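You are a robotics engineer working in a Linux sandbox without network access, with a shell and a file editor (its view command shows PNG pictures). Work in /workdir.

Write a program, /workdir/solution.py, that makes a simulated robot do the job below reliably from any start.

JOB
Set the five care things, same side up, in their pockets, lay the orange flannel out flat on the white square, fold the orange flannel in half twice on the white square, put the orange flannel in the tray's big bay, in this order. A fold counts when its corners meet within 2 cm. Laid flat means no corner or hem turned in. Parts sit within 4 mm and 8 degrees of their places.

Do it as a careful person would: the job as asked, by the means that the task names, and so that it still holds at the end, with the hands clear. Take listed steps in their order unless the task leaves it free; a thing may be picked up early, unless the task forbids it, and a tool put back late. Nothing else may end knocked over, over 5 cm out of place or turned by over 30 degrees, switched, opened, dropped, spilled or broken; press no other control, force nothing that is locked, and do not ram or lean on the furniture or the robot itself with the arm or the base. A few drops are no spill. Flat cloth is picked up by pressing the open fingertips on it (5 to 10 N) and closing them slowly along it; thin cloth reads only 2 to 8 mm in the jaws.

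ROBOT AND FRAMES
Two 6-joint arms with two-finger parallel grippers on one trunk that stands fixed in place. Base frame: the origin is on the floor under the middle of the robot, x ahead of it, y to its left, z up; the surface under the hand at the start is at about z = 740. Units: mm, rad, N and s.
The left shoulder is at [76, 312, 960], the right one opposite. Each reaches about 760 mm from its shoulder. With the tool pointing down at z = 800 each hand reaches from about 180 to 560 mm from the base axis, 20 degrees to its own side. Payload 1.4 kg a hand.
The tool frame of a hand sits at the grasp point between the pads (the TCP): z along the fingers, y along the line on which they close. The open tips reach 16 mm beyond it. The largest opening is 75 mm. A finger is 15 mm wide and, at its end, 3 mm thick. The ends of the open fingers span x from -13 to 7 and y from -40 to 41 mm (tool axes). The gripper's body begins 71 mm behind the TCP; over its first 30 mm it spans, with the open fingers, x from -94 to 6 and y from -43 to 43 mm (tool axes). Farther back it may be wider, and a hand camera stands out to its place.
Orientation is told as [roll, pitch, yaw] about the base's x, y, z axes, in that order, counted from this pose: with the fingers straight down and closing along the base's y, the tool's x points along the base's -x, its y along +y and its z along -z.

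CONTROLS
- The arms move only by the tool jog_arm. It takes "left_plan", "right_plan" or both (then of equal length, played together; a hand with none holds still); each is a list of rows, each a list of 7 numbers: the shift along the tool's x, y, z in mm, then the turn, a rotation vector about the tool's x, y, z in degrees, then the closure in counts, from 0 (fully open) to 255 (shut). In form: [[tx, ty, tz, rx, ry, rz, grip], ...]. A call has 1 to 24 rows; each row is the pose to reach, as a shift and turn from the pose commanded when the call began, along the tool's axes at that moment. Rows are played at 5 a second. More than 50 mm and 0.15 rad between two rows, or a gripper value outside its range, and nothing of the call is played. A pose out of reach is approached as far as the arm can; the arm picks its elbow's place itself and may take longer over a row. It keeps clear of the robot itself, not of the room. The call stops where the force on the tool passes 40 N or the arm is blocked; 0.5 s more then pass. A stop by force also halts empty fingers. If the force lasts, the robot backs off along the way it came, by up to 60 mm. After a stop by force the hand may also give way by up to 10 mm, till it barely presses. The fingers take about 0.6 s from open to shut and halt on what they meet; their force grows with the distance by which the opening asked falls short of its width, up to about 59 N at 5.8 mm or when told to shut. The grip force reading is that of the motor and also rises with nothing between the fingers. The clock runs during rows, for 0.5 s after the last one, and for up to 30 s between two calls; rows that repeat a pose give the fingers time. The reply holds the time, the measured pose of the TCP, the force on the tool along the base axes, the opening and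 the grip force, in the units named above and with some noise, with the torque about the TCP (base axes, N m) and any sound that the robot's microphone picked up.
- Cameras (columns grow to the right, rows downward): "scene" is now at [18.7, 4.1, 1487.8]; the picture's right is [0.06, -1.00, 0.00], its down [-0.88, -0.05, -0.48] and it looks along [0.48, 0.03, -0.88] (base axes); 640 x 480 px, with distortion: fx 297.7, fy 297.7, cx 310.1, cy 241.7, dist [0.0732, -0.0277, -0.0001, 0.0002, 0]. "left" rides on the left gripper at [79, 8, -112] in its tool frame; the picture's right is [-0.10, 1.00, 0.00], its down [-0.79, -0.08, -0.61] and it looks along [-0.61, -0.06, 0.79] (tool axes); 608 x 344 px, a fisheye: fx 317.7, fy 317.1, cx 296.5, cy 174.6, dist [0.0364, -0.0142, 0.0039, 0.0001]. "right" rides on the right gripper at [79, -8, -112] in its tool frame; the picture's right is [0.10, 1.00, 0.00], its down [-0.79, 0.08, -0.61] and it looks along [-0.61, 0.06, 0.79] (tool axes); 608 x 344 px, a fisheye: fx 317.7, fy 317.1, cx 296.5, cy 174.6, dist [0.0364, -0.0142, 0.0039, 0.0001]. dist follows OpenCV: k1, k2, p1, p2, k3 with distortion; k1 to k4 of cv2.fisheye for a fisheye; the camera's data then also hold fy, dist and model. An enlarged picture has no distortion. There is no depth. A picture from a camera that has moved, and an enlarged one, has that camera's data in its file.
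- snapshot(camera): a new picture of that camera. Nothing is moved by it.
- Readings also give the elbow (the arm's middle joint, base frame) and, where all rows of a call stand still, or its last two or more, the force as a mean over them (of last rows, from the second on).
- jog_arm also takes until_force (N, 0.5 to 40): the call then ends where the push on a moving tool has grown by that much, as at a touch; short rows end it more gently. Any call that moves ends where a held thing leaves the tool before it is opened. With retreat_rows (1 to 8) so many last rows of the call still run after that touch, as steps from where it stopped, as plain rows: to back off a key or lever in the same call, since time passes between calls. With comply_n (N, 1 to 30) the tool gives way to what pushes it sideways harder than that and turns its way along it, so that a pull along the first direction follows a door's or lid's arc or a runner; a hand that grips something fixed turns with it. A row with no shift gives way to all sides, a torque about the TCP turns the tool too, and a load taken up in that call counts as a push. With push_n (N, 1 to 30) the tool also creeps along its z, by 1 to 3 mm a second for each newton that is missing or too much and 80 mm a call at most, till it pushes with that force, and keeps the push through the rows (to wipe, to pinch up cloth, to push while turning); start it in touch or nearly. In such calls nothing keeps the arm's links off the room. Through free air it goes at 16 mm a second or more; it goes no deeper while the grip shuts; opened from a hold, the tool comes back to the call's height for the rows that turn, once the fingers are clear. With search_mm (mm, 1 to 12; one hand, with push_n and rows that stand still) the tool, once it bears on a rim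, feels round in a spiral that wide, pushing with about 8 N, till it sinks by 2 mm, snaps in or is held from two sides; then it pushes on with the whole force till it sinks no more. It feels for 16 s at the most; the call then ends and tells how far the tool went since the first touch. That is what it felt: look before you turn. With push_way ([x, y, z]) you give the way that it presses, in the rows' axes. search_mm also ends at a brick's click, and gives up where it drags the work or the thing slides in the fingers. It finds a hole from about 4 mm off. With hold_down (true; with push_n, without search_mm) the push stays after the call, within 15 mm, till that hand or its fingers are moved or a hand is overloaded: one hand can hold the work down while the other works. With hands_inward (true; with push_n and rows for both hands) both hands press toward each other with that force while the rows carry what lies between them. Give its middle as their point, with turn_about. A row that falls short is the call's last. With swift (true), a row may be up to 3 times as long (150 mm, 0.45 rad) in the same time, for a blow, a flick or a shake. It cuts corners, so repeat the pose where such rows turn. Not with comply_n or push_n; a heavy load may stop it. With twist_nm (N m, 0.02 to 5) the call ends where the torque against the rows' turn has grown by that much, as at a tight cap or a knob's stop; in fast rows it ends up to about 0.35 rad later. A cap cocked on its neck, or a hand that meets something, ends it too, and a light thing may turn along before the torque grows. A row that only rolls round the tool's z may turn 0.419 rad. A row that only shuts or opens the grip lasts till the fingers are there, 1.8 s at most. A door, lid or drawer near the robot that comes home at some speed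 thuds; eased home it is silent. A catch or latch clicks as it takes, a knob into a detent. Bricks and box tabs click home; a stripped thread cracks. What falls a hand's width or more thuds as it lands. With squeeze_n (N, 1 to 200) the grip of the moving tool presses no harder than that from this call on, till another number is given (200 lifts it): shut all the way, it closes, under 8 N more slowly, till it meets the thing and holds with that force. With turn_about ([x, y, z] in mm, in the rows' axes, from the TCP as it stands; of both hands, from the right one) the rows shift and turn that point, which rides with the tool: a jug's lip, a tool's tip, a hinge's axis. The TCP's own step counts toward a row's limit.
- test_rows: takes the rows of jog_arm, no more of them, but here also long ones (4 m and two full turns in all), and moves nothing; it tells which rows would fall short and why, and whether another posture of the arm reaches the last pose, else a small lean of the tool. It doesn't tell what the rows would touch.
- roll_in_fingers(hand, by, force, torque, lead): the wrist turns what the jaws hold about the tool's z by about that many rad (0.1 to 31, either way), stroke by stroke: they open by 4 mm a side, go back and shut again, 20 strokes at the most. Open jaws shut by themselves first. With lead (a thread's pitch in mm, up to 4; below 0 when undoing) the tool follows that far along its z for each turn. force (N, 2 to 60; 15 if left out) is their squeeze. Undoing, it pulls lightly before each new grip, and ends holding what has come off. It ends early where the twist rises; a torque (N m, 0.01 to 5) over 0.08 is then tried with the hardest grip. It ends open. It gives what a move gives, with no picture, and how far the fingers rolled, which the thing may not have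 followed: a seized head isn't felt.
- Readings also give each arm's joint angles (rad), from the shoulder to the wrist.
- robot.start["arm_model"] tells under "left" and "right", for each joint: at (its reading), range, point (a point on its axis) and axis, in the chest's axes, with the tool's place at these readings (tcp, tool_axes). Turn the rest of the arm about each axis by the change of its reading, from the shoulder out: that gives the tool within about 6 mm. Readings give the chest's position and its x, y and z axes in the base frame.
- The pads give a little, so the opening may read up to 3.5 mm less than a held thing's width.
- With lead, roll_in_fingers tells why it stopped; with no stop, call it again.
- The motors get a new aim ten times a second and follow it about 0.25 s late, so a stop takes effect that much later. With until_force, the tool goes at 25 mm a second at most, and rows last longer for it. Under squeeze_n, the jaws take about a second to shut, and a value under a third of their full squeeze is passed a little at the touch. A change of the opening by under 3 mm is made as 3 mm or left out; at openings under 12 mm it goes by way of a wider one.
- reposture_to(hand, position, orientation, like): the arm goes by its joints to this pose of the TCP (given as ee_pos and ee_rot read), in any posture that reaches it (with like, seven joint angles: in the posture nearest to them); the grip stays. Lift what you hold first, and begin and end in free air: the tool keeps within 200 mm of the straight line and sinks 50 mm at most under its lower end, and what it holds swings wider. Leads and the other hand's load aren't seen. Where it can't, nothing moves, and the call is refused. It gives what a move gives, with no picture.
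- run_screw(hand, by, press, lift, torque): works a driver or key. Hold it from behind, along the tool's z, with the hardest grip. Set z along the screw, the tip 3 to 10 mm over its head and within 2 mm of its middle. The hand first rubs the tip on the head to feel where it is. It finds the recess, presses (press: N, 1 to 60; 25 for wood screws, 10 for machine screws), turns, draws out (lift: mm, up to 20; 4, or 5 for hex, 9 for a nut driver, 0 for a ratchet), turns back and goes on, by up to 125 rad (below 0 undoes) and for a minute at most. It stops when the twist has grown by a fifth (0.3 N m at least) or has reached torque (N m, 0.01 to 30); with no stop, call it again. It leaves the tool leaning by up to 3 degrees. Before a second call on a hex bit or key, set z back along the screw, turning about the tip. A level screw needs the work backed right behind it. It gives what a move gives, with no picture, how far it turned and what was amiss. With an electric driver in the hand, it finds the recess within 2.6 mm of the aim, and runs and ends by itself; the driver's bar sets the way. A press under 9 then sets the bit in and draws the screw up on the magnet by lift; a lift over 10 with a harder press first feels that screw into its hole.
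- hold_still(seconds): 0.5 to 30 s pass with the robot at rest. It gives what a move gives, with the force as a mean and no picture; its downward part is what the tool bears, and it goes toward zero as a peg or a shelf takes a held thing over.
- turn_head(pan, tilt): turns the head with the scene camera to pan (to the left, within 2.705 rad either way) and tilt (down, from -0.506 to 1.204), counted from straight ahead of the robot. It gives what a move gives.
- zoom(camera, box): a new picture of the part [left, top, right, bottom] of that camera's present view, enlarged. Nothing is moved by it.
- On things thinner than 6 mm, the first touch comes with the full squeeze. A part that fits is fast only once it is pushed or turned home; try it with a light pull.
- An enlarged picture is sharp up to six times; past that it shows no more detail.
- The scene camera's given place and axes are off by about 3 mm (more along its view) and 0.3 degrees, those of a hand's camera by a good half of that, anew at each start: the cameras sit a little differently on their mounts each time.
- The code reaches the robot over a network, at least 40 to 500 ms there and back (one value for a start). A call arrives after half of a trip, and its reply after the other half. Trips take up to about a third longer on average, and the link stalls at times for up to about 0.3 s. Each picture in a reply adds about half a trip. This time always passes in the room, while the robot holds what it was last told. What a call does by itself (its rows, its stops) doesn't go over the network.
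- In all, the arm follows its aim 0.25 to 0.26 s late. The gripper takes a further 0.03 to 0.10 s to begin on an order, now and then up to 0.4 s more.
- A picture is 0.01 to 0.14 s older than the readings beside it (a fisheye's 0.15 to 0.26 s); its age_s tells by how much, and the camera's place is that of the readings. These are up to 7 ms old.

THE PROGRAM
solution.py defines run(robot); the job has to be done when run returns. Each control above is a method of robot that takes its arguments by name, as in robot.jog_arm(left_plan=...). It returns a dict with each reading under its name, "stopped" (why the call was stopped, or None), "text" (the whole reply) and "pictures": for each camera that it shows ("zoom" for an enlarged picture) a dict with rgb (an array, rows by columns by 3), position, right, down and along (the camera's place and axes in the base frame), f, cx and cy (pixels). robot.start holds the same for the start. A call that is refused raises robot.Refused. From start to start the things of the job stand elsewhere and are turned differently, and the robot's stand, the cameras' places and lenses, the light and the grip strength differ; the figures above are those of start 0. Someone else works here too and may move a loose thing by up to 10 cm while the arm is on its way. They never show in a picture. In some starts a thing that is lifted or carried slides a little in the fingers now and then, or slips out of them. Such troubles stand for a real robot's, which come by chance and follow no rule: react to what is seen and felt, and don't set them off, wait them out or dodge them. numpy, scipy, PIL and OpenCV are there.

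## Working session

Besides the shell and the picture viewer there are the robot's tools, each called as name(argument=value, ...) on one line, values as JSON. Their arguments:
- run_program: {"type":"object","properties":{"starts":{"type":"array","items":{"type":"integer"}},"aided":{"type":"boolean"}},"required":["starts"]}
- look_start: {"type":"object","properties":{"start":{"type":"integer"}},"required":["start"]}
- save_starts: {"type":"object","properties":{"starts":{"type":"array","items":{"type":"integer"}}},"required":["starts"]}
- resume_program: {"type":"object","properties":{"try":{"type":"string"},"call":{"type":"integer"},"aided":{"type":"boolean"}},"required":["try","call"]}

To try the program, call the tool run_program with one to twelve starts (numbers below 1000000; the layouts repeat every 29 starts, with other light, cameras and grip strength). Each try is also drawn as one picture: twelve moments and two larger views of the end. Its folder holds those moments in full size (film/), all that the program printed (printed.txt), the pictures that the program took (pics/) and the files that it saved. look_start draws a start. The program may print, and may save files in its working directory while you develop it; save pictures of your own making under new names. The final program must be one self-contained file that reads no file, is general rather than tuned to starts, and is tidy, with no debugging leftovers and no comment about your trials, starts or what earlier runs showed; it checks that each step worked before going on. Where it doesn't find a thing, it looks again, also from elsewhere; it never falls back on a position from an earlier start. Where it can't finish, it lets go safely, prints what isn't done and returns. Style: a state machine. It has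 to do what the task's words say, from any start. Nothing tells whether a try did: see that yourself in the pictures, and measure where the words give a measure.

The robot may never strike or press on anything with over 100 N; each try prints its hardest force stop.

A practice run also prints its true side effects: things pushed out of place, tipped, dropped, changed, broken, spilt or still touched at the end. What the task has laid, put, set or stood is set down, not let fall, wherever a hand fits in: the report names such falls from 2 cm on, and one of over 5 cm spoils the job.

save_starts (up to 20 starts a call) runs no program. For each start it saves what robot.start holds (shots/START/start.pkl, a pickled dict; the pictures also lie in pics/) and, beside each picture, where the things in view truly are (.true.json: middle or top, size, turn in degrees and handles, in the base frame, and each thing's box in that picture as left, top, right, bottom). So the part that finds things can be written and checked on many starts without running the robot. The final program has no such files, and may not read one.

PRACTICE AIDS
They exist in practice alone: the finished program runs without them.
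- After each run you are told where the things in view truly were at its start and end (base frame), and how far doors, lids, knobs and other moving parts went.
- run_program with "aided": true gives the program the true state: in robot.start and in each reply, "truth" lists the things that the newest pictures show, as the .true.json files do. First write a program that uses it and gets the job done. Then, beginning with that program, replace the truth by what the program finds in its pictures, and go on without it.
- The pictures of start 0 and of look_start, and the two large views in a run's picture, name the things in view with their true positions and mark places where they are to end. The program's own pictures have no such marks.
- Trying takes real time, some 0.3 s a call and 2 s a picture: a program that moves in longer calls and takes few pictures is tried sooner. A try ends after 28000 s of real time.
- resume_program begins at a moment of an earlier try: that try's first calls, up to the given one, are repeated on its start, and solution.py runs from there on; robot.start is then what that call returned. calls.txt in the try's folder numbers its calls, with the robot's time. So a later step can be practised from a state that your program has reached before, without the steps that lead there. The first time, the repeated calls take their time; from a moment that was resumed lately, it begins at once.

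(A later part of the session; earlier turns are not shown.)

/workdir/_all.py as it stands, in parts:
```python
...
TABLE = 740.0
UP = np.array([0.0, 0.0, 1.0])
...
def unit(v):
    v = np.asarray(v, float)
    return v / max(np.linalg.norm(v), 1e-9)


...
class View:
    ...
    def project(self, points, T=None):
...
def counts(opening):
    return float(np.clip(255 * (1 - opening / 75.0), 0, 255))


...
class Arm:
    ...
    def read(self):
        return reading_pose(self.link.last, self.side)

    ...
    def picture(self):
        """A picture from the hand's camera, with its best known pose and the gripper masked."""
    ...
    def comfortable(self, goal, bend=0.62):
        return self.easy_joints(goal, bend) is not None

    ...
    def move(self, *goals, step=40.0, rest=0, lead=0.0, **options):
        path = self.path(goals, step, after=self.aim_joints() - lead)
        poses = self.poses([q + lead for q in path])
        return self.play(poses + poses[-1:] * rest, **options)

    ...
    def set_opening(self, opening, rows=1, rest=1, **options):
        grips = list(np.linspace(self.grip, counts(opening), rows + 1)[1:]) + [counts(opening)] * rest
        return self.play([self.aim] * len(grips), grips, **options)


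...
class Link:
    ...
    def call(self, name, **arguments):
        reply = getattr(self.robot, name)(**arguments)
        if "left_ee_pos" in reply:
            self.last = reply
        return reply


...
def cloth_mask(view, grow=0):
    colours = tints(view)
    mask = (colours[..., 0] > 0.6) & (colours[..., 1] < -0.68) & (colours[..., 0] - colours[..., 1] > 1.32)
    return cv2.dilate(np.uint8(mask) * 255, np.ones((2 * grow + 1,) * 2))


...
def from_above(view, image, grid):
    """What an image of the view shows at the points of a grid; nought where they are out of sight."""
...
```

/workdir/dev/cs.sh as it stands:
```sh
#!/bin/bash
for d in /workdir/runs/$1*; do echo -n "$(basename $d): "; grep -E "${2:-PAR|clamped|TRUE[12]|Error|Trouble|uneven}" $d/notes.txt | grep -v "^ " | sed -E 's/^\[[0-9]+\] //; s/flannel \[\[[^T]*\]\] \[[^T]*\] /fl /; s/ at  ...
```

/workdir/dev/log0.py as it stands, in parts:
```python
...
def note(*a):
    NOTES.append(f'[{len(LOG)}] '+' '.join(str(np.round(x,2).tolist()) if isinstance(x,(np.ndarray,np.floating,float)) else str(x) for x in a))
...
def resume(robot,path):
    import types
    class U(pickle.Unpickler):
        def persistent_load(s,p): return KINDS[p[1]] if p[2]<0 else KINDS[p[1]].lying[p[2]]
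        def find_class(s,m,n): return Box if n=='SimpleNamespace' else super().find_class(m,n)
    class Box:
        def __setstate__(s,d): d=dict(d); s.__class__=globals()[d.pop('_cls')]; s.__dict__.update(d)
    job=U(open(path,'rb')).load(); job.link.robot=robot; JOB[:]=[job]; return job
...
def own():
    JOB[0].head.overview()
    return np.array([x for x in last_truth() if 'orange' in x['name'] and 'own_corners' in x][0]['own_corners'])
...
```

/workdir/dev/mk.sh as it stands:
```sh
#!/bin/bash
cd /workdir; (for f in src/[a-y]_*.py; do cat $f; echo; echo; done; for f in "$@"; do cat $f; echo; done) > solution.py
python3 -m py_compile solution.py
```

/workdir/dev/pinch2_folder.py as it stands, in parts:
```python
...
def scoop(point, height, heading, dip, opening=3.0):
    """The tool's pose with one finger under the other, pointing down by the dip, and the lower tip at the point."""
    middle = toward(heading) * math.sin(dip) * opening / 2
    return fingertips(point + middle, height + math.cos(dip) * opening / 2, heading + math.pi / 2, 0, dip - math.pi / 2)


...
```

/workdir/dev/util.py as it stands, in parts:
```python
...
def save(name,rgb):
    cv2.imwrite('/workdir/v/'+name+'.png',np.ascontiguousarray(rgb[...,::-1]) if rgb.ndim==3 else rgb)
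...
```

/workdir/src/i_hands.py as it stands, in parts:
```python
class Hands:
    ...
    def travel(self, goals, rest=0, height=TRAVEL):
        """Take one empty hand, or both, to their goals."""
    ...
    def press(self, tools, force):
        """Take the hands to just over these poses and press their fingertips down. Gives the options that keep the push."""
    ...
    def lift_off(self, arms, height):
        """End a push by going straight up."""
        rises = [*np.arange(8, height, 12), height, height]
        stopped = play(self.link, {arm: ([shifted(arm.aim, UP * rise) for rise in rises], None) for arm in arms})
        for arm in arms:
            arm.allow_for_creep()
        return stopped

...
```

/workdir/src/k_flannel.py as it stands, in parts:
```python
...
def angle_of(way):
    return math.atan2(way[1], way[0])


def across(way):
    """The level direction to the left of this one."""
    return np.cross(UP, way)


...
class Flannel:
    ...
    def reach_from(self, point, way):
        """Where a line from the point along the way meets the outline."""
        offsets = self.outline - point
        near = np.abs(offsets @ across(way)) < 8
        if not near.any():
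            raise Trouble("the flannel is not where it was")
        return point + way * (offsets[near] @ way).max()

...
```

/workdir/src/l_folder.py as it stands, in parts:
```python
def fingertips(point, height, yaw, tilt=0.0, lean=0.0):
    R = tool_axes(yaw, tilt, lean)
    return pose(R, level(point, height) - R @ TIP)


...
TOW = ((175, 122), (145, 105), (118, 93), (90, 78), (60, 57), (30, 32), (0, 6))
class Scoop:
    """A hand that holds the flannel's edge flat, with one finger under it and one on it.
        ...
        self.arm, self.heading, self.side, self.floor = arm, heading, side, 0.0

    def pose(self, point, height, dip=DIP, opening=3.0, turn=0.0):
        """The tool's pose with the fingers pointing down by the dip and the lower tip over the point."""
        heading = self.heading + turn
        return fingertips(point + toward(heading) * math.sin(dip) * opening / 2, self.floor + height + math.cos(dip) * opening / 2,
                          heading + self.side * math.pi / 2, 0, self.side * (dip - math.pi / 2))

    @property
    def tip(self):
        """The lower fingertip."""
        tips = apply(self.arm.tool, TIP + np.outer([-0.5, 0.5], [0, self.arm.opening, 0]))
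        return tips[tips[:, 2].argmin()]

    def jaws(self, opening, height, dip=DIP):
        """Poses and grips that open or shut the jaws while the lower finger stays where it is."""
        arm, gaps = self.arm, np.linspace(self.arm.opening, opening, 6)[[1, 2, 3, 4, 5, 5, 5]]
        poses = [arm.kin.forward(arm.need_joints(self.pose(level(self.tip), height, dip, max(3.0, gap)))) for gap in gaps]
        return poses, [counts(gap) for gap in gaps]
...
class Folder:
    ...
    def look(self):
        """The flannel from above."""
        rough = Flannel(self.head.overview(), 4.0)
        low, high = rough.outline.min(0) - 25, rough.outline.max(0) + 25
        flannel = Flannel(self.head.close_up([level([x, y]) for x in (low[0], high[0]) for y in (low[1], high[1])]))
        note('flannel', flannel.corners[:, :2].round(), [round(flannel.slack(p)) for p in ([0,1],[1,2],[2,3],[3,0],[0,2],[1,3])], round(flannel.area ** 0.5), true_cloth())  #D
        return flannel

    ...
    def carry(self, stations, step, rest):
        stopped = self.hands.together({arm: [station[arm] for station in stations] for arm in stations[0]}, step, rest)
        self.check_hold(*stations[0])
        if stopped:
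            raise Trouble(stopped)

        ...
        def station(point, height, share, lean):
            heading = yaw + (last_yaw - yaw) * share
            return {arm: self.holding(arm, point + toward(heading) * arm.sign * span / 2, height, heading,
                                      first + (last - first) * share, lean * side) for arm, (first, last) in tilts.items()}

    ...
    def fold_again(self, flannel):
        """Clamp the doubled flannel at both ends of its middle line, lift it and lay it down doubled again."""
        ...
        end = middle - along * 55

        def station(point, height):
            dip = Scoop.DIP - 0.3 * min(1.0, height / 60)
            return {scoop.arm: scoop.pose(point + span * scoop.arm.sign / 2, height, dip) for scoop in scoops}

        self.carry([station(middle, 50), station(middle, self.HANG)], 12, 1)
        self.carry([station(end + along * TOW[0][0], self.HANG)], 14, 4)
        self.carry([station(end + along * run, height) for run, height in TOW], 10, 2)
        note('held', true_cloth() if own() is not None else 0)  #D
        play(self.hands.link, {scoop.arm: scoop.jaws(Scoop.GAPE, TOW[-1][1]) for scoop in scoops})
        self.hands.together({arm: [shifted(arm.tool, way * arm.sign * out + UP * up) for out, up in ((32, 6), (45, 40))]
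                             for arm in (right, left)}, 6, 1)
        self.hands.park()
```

View /workdir/v/o.png

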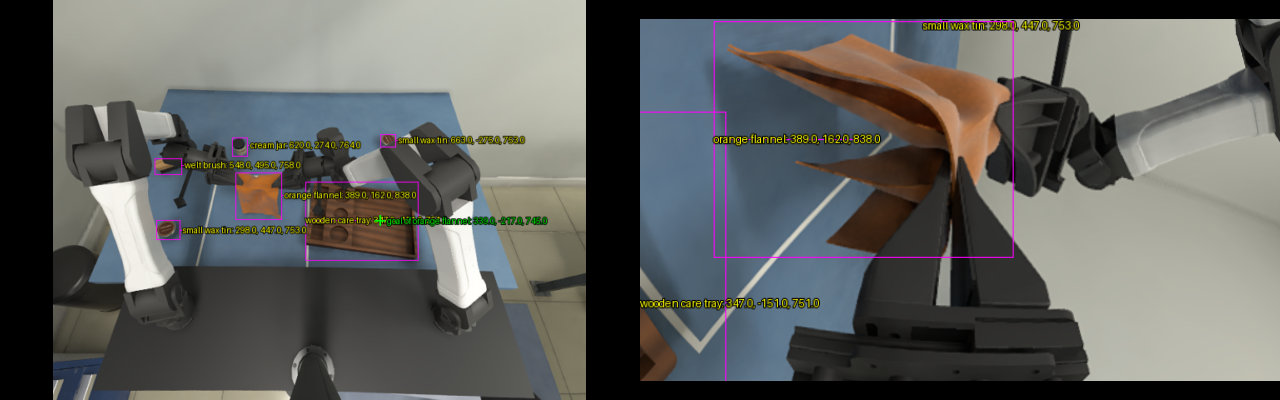

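```bash
cd /workdir && grep -h "checkpoint turned" runs/074*/notes.txt && python3 - <<'E'
s=open('src/l_folder.py').read()
s=s.replace('''        def station(point, height):
            dip = Scoop.DIP - 0.3 * min(1.0, height / 60)
            return {scoop.arm: scoop.pose(point + span * scoop.arm.sign / 2, height, dip) for scoop in scoops}
''','''        def station(point, height):
            dip = Scoop.DIP - 0.35 * min(1.0, height / 60)
            return {scoop.arm: scoop.flattest(point + span * scoop.arm.sign / 2, height, dip) for scoop in scoops}
''')
s=s.replace('''    @property
    def tip(self):
        """The lower''','''    def flattest(self, point, height, dip):
        """The pose at this dip, or at a steeper one if the arm's reach demands that."""
        tools = [self.pose(point, height, steeper) for steeper in np.arange(dip, 1.1, 0.04)]
        return next((tool for tool in tools if self.arm.comfortable(tool, 0.5)), tools[0])

    @property
    def tip(self):
        """The lower''')
s=s.replace('''        self.carry([station(end + along * run, height) for run, height in TOW], 10, 2)
        note('held\'''','''        if FILM: [(self.carry([station(end + along * run, height)], 10, 2), right.picture(), note('film', run, height, ((own() - scoops[0].tip) @ np.array([along, way, UP]).T).round().astype(int))) for run, height in TOW]  #D
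        self.carry([station(end + along * run, height) for run, height in TOW[-1 if FILM else 0:]], 10, 2)
        note('held\'''')
open('src/l_folder.py','w').write(s)
E
echo "FILM=[]" >> dev/log0.py
cat > dev/c2.py <<'E'
@guarded
def run(robot):
    j=resume(robot,'/workdir/runs/074_start15/ck_turned.pkl'); f=j.folder; FILM.append(1)
    f.fold_again(f.look()); f.look()
E
dev/mk.sh dev/log0.py src/z_main.py dev/c2.py
```

```text
[87] checkpoint turned 87
[112] checkpoint turned 112
[87] checkpoint turned 87
[94] checkpoint turned 94
[91] checkpoint turned 91
[88] checkpoint turned 88
```

resume_program(try="074_start15", call=87, aided=true)

```text
start 15: the program ran to its end; ended at 310 s after 50 calls; force stops 0; side effects: none; picture: runs/075_start15/film.png
truly, at the start (base frame, mm): wooden care tray middle [622.0, -261.0, 751.0], turned 1.0 degrees; small wax tin middle [664.0, 293.0, 753.0], turned 147.0 degrees; crepe eraser middle [370.0, -285.0, 754.0], turned 175.0 degrees; small wax tin middle [589.0, -452.0, 753.0], turned -141.0 degrees; cream jar middle [394.0, 445.0, 764.0], turned 52.0 degrees; welt brush middle [529.0, 436.0, 758.0], turned -124.0 degrees; orange flannel middle [541.0, 135.0, 749.0], its own corners [[448.0, 49.0, 741.0], [583.0, -20.0, 743.0], [638.0, 222.0, 741.0], [496.0, 286.0, 741.0]], 57% lying open; white square top [397.0, 130.0, 740.0], turned -90.0 degrees; tray's big bay top [556.0, -262.0, 745.0], turned 1.0 degrees
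truly, at the end (base frame, mm): wooden care tray middle [622.0, -261.0, 751.0], turned 1.0 degrees; small wax tin middle [664.0, 293.0, 753.0], turned 147.0 degrees; crepe eraser middle [370.0, -285.0, 754.0], turned 175.0 degrees; small wax tin middle [589.0, -452.0, 753.0], turned -141.0 degrees; cream jar middle [394.0, 445.0, 764.0], turned 52.0 degrees; welt brush middle [529.0, 436.0, 758.0], turned -124.0 degrees; orange flannel middle [373.0, 102.0, 745.0], its own corners [[440.0, 38.0, 741.0], [425.0, 33.0, 741.0], [444.0, 61.0, 743.0], [443.0, 65.0, 741.0]], 30% lying open; white square top [397.0, 130.0, 740.0], turned -90.0 degrees; tray's big bay top [556.0, -262.0, 745.0], turned 1.0 degrees
```

```bash
cd /workdir && dev/cs.sh 075 "film|clamped|TRUE|Error|Trouble" | tr '|' '\n'; python3 - <<'E'
from PIL import Image
import glob
f=sorted(glob.glob('runs/075_start15/pics/*right.png'))[-7:]
o=Image.new('RGB',(230*7,400))
for i,x in enumerate(f): o.paste(Image.open(x).rotate(90,expand=True).crop((0,208,260,608)).resize((230,354)),(230*i,0))
o.crop((0,0,1610,354)).save('v/o.png')
E
```

```text
075_start15: fl 179 TRUE1 gaps [1,-2] [-2,-7]
clamped 2.7
clamped 2.4
film 175 122 [[-33,-30,-125],[-30,-35,-118],[24,-15,-80],[2,18,-115]]
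film 145 105 [[10,-31,-105],[-5,-33,-105],[24,-15,-82],[29,8,-105]]
film 118 93 [[38,-32,-94],[22,-35,-94],[26,-16,-81],[43,-2,-94]]
film 90 78 [[55,-35,-79],[39,-38,-79],[34,-17,-75],[59,-7,-79]]
film 60 57 [[71,-40,-59],[55,-42,-59],[66,-26,-57],[77,-12,-58]]
film 30 32 [[80,-46,-37],[64,-47,-37],[90,-29,-36],[90,-18,-37]]
film 0 6 [[90,-52,-13],[75,-52,-13],[99,-32,-12],[98,-25,-13]]
held TRUE2 max 36 rel [-15,-2] [8,20] [6,27]
fl 132 TRUE2 max 37 rel [-15,-5] [4,23] [3,27]
```

View /workdir/v/o.png

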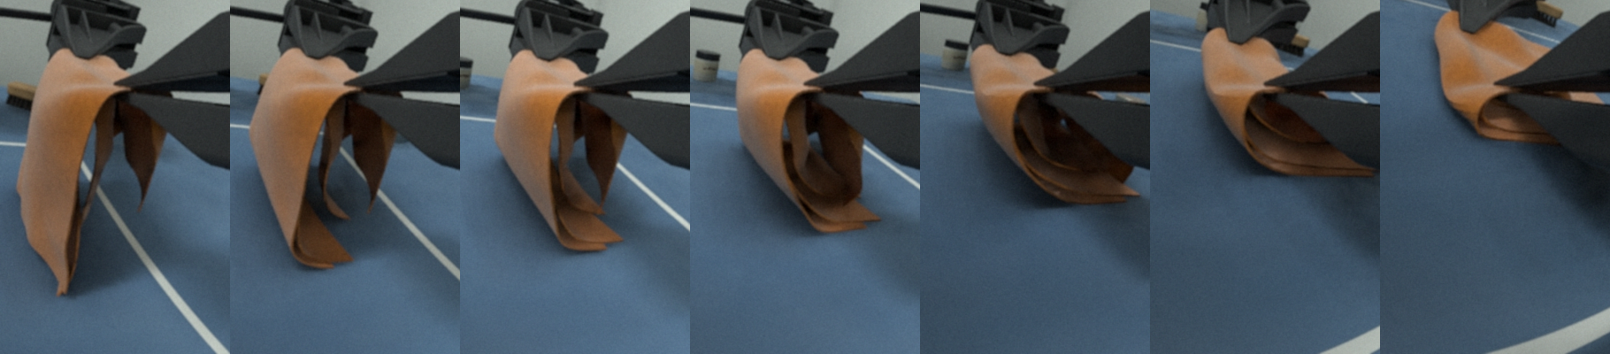

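```bash
cd /workdir && cat > dev/c2.py <<'E'
@guarded
def run(robot):
    j=resume(robot,'/workdir/runs/074_start15/ck_turned.pkl'); self=j.folder; flannel=self.look(); H=self.hands
    left, right, corners = self.left, self.right, flannel.corners
    along = unit(corners[1:3].sum(0) - corners[[0, 3]].sum(0)); way = across(along)
    hem = flannel.reach_from(corners[:2].mean(0) + along * self.NOSE, -way)
    S=Scoop(right, angle_of(way), -1); right.grip=counts(22)
    push = H.press({right: S.pose(hem - way * 16, 0, opening=22)}, 2); S.floor=S.tip[2]-TABLE
    left.grip = counts(62); H.press({left: fingertips(hem + way * 42, 0, angle_of(-way), 0.8)}, 6); note(left.tip-hem)
    v=right.picture()
    def shot():
        u=v.project(S.tip[None])[0]+[8,-22]; H.link.call('zoom',camera='right',box=[int(u[0]-56),int(u[1]-60),int(u[0]+56),int(u[1]+60)])
    import copy; t0=S.tip.copy()
    def shot():
        u=v.project(t0[None])[0]+[22,-10]; H.link.call('zoom',camera='right',box=[int(u[0]-50),int(u[1]-75),int(u[0]+50),int(u[1]+75)])
    for g in (56,50):
        left.set_opening(g, 3, 2); shot()
    for d in (-2,6,14,24):
        right.move(S.pose(hem + way * d, 0, opening=22), step=4, rest=2, **push); shot()
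E
dev/mk.sh dev/log0.py src/z_main.py dev/c2.py
```

```text
(no output)
```

resume_program(try="074_start15", call=87, aided=true)

```text
start 15: the program ran to its end; ended at 252 s after 21 calls; force stops 0; side effects: flannel is still touched; picture: runs/076_start15/film.png
truly, at the start (base frame, mm): wooden care tray middle [622.0, -261.0, 751.0], turned 1.0 degrees; small wax tin middle [664.0, 293.0, 753.0], turned 147.0 degrees; crepe eraser middle [370.0, -285.0, 754.0], turned 175.0 degrees; small wax tin middle [589.0, -452.0, 753.0], turned -141.0 degrees; cream jar middle [394.0, 445.0, 764.0], turned 52.0 degrees; welt brush middle [529.0, 436.0, 758.0], turned -124.0 degrees; orange flannel middle [541.0, 135.0, 749.0], its own corners [[448.0, 49.0, 741.0], [583.0, -20.0, 743.0], [638.0, 222.0, 741.0], [496.0, 286.0, 741.0]], 57% lying open; white square top [397.0, 130.0, 740.0], turned -90.0 degrees; tray's big bay top [556.0, -262.0, 745.0], turned 1.0 degrees
truly, at the end (base frame, mm): wooden care tray middle [622.0, -261.0, 751.0], turned 1.0 degrees; small wax tin middle [664.0, 293.0, 753.0], turned 147.0 degrees; crepe eraser middle [370.0, -285.0, 754.0], turned 175.0 degrees; small wax tin middle [589.0, -452.0, 753.0], turned -141.0 degrees; cream jar middle [394.0, 445.0, 764.0], turned 52.0 degrees; welt brush middle [529.0, 436.0, 758.0], turned -124.0 degrees; orange flannel middle [381.0, 127.0, 744.0], its own corners [[261.0, 59.0, 741.0], [261.0, 57.0, 743.0], [497.0, 70.0, 741.0], [501.0, 77.0, 741.0]], 48% lying open; white square top [397.0, 130.0, 740.0], turned -90.0 degrees
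```

```bash
cd /workdir && cat > dev/rot.py <<'E'
import sys,glob
from PIL import Image
run,n,ang=sys.argv[1],int(sys.argv[2]),int(sys.argv[3]); w=int(sys.argv[4]) if len(sys.argv)>4 else 480
f=sorted(glob.glob(f'runs/{run}*/pics/*zoom.png'))[-n:]
ims=[Image.open(x).rotate(ang,expand=True) for x in f]; ims=[i.resize((w,w*i.height//i.width)) for i in ims]
c=min(n,3); h=ims[0].height; o=Image.new('RGB',(w*c,h*((n+c-1)//c)))
for i,m in enumerate(ims): o.paste(m,(w*(i%c),h*(i//c)))
o.save('v/o.png')
E
python3 dev/rot.py 076 6 90
```

```text
(no output)
```

View /workdir/v/o.png

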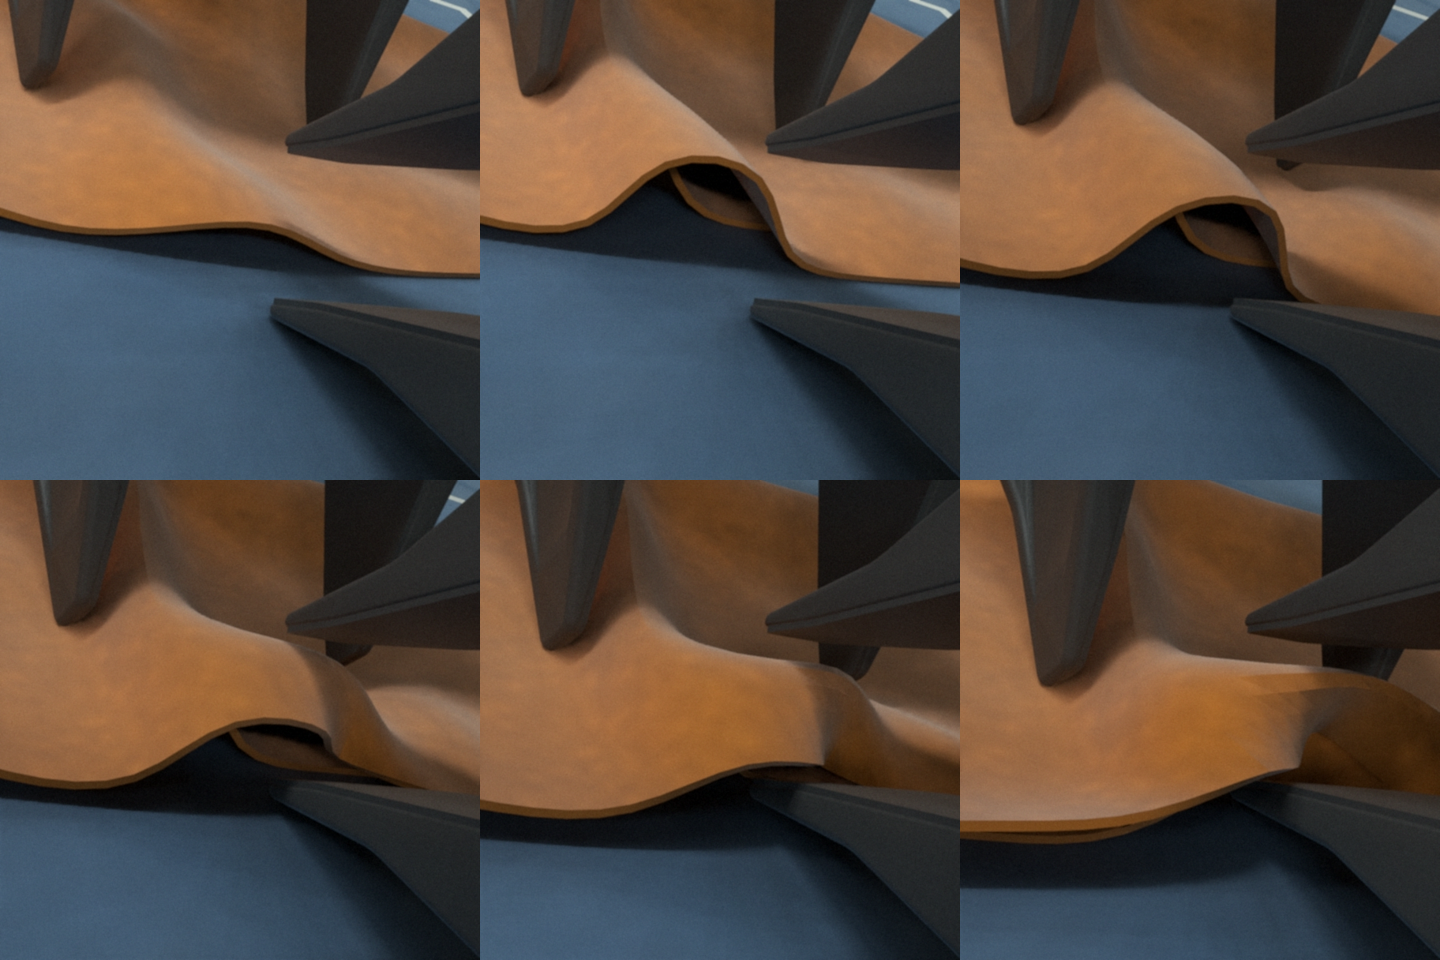

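```bash
cd /workdir && cat > dev/c2.py <<'E'
def profile(view,a,way_along,S=np.arange(-44,45,2.)):
    Z=np.arange(-6,24,.5); G=a+S[:,None,None]*way_along+Z[None,:,None]*UP
    m=from_above(view,cloth_mask(view),G)>0
    return S,Z[m.argmax(1)]
@guarded
def run(robot):
    j=resume(robot,'/workdir/runs/074_start15/ck_turned.pkl'); self=j.folder; flannel=self.look(); H=self.hands
    left, right, corners = self.left, self.right, flannel.corners
    along = unit(corners[1:3].sum(0) - corners[[0, 3]].sum(0)); way = across(along)
    hem = flannel.reach_from(corners[:2].mean(0) + along * self.NOSE, -way)
    S=Scoop(right, angle_of(way), -1); right.grip=counts(45)
    H.travel({right: S.pose(hem - way * 50+along*10, 12, .7,opening=45)}, 4)
    for inset,g0,g1 in ((18,46,36),(18,54,46),(30,50,42),(18,70,62)):
      for d in (-5,0,5,9):
        left.grip = counts(g0); p=hem+along*d
        H.press({left: fingertips(p + way * inset, 0, angle_of(-way), 0.8)}, 6); z0=profile(right.picture(),p,along)[1]
        left.set_opening(g1,3,2); s,z=profile(right.picture(),p,along); z=z-z0
        w=np.array([z[i-4:i+5].min() for i in range(4,len(z)-4)]); i=w.argmax()
        note('ruck',inset,g0,g1,d,'at0',w[len(w)//2],'best',w[i],s[i+4],'top',z.max())
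        left.set_opening(g0+3,3,2); H.lift_off([left],20)
    self.look()
E
dev/mk.sh dev/log0.py src/z_main.py dev/c2.py
```

```text
(no output)
```

resume_program(try="074_start15", call=87, aided=true)

```text
start 15: the program ran to its end; ended at 433 s after 119 calls; force stops 0; side effects: flannel is still touched; picture: runs/077_start15/film.png
truly, at the start (base frame, mm): wooden care tray middle [622.0, -261.0, 751.0], turned 1.0 degrees; small wax tin middle [664.0, 293.0, 753.0], turned 147.0 degrees; crepe eraser middle [370.0, -285.0, 754.0], turned 175.0 degrees; small wax tin middle [589.0, -452.0, 753.0], turned -141.0 degrees; cream jar middle [394.0, 445.0, 764.0], turned 52.0 degrees; welt brush middle [529.0, 436.0, 758.0], turned -124.0 degrees; orange flannel middle [541.0, 135.0, 749.0], its own corners [[448.0, 49.0, 741.0], [583.0, -20.0, 743.0], [638.0, 222.0, 741.0], [496.0, 286.0, 741.0]], 57% lying open; white square top [397.0, 130.0, 740.0], turned -90.0 degrees; tray's big bay top [556.0, -262.0, 745.0], turned 1.0 degrees
truly, at the end (base frame, mm): wooden care tray middle [622.0, -261.0, 751.0], turned 1.0 degrees; small wax tin middle [664.0, 293.0, 753.0], turned 147.0 degrees; crepe eraser middle [370.0, -285.0, 754.0], turned 175.0 degrees; cream jar middle [394.0, 445.0, 764.0], turned 52.0 degrees; welt brush middle [529.0, 436.0, 758.0], turned -124.0 degrees; orange flannel middle [435.0, 71.0, 744.0], its own corners [[315.0, -7.0, 741.0], [318.0, -10.0, 745.0], [564.0, 31.0, 741.0], [564.0, 38.0, 741.0]], 50% lying open; white square top [397.0, 130.0, 740.0], turned -90.0 degrees; tray's big bay top [556.0, -262.0, 745.0], turned 1.0 degrees
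```

```bash
cd /workdir && dev/cs.sh 077 "ruck|TRUE|Error|Trouble" | tr '|' '\n'; python3 - <<'E'
from PIL import Image
import glob
f=sorted(glob.glob('runs/077_start15/pics/*right.png'))[-32:][1::2]
o=Image.new('RGB',(1400,4*200))
for i,x in enumerate(f): o.paste(Image.open(x).rotate(90,expand=True).crop((30,215,250,340)).resize((350,200)),(350*(i%4),200*(i//4)))
o.save('v/o.png')
E
```

```text
077_start15: fl 179 TRUE1 gaps [1,-2] [-2,-7]
ruck 18 46 36 -5 at0 0.0 best 15.0 8.0 top 26.0
ruck 18 46 36 0 at0 0.0 best 0.0 -36.0 top 25.5
ruck 18 46 36 5 at0 1.5 best 7.0 14.0 top 8.5
ruck 18 46 36 9 at0 0.0 best 1.0 18.0 top 6.5
ruck 18 54 46 -5 at0 0.0 best 0.0 -26.0 top 21.5
ruck 18 54 46 0 at0 0.0 best 0.0 -36.0 top 20.5
ruck 18 54 46 5 at0 0.0 best 0.0 -14.0 top 18.0
ruck 18 54 46 9 at0 -28.0 best 0.0 -36.0 top 9.5
ruck 30 50 42 -5 at0 -0.5 best 0.0 -24.0 top 12.0
ruck 30 50 42 0 at0 0.0 best 0.0 -36.0 top 6.0
ruck 30 50 42 5 at0 -0.5 best 0.0 -36.0 top 10.5
ruck 30 50 42 9 at0 -2.0 best 0.0 -18.0 top 2.5
ruck 18 70 62 -5 at0 -28.5 best -1.0 -32.0 top 27.5
ruck 18 70 62 0 at0 -20.0 best 0.0 -36.0 top 21.5
ruck 18 70 62 5 at0 -19.5 best 0.0 24.0 top 29.0
ruck 18 70 62 9 at0 -18.5 best 0.0 20.0 top 12.5
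fl 138 TRUE1 gaps [3,-3] [0,-7]
```

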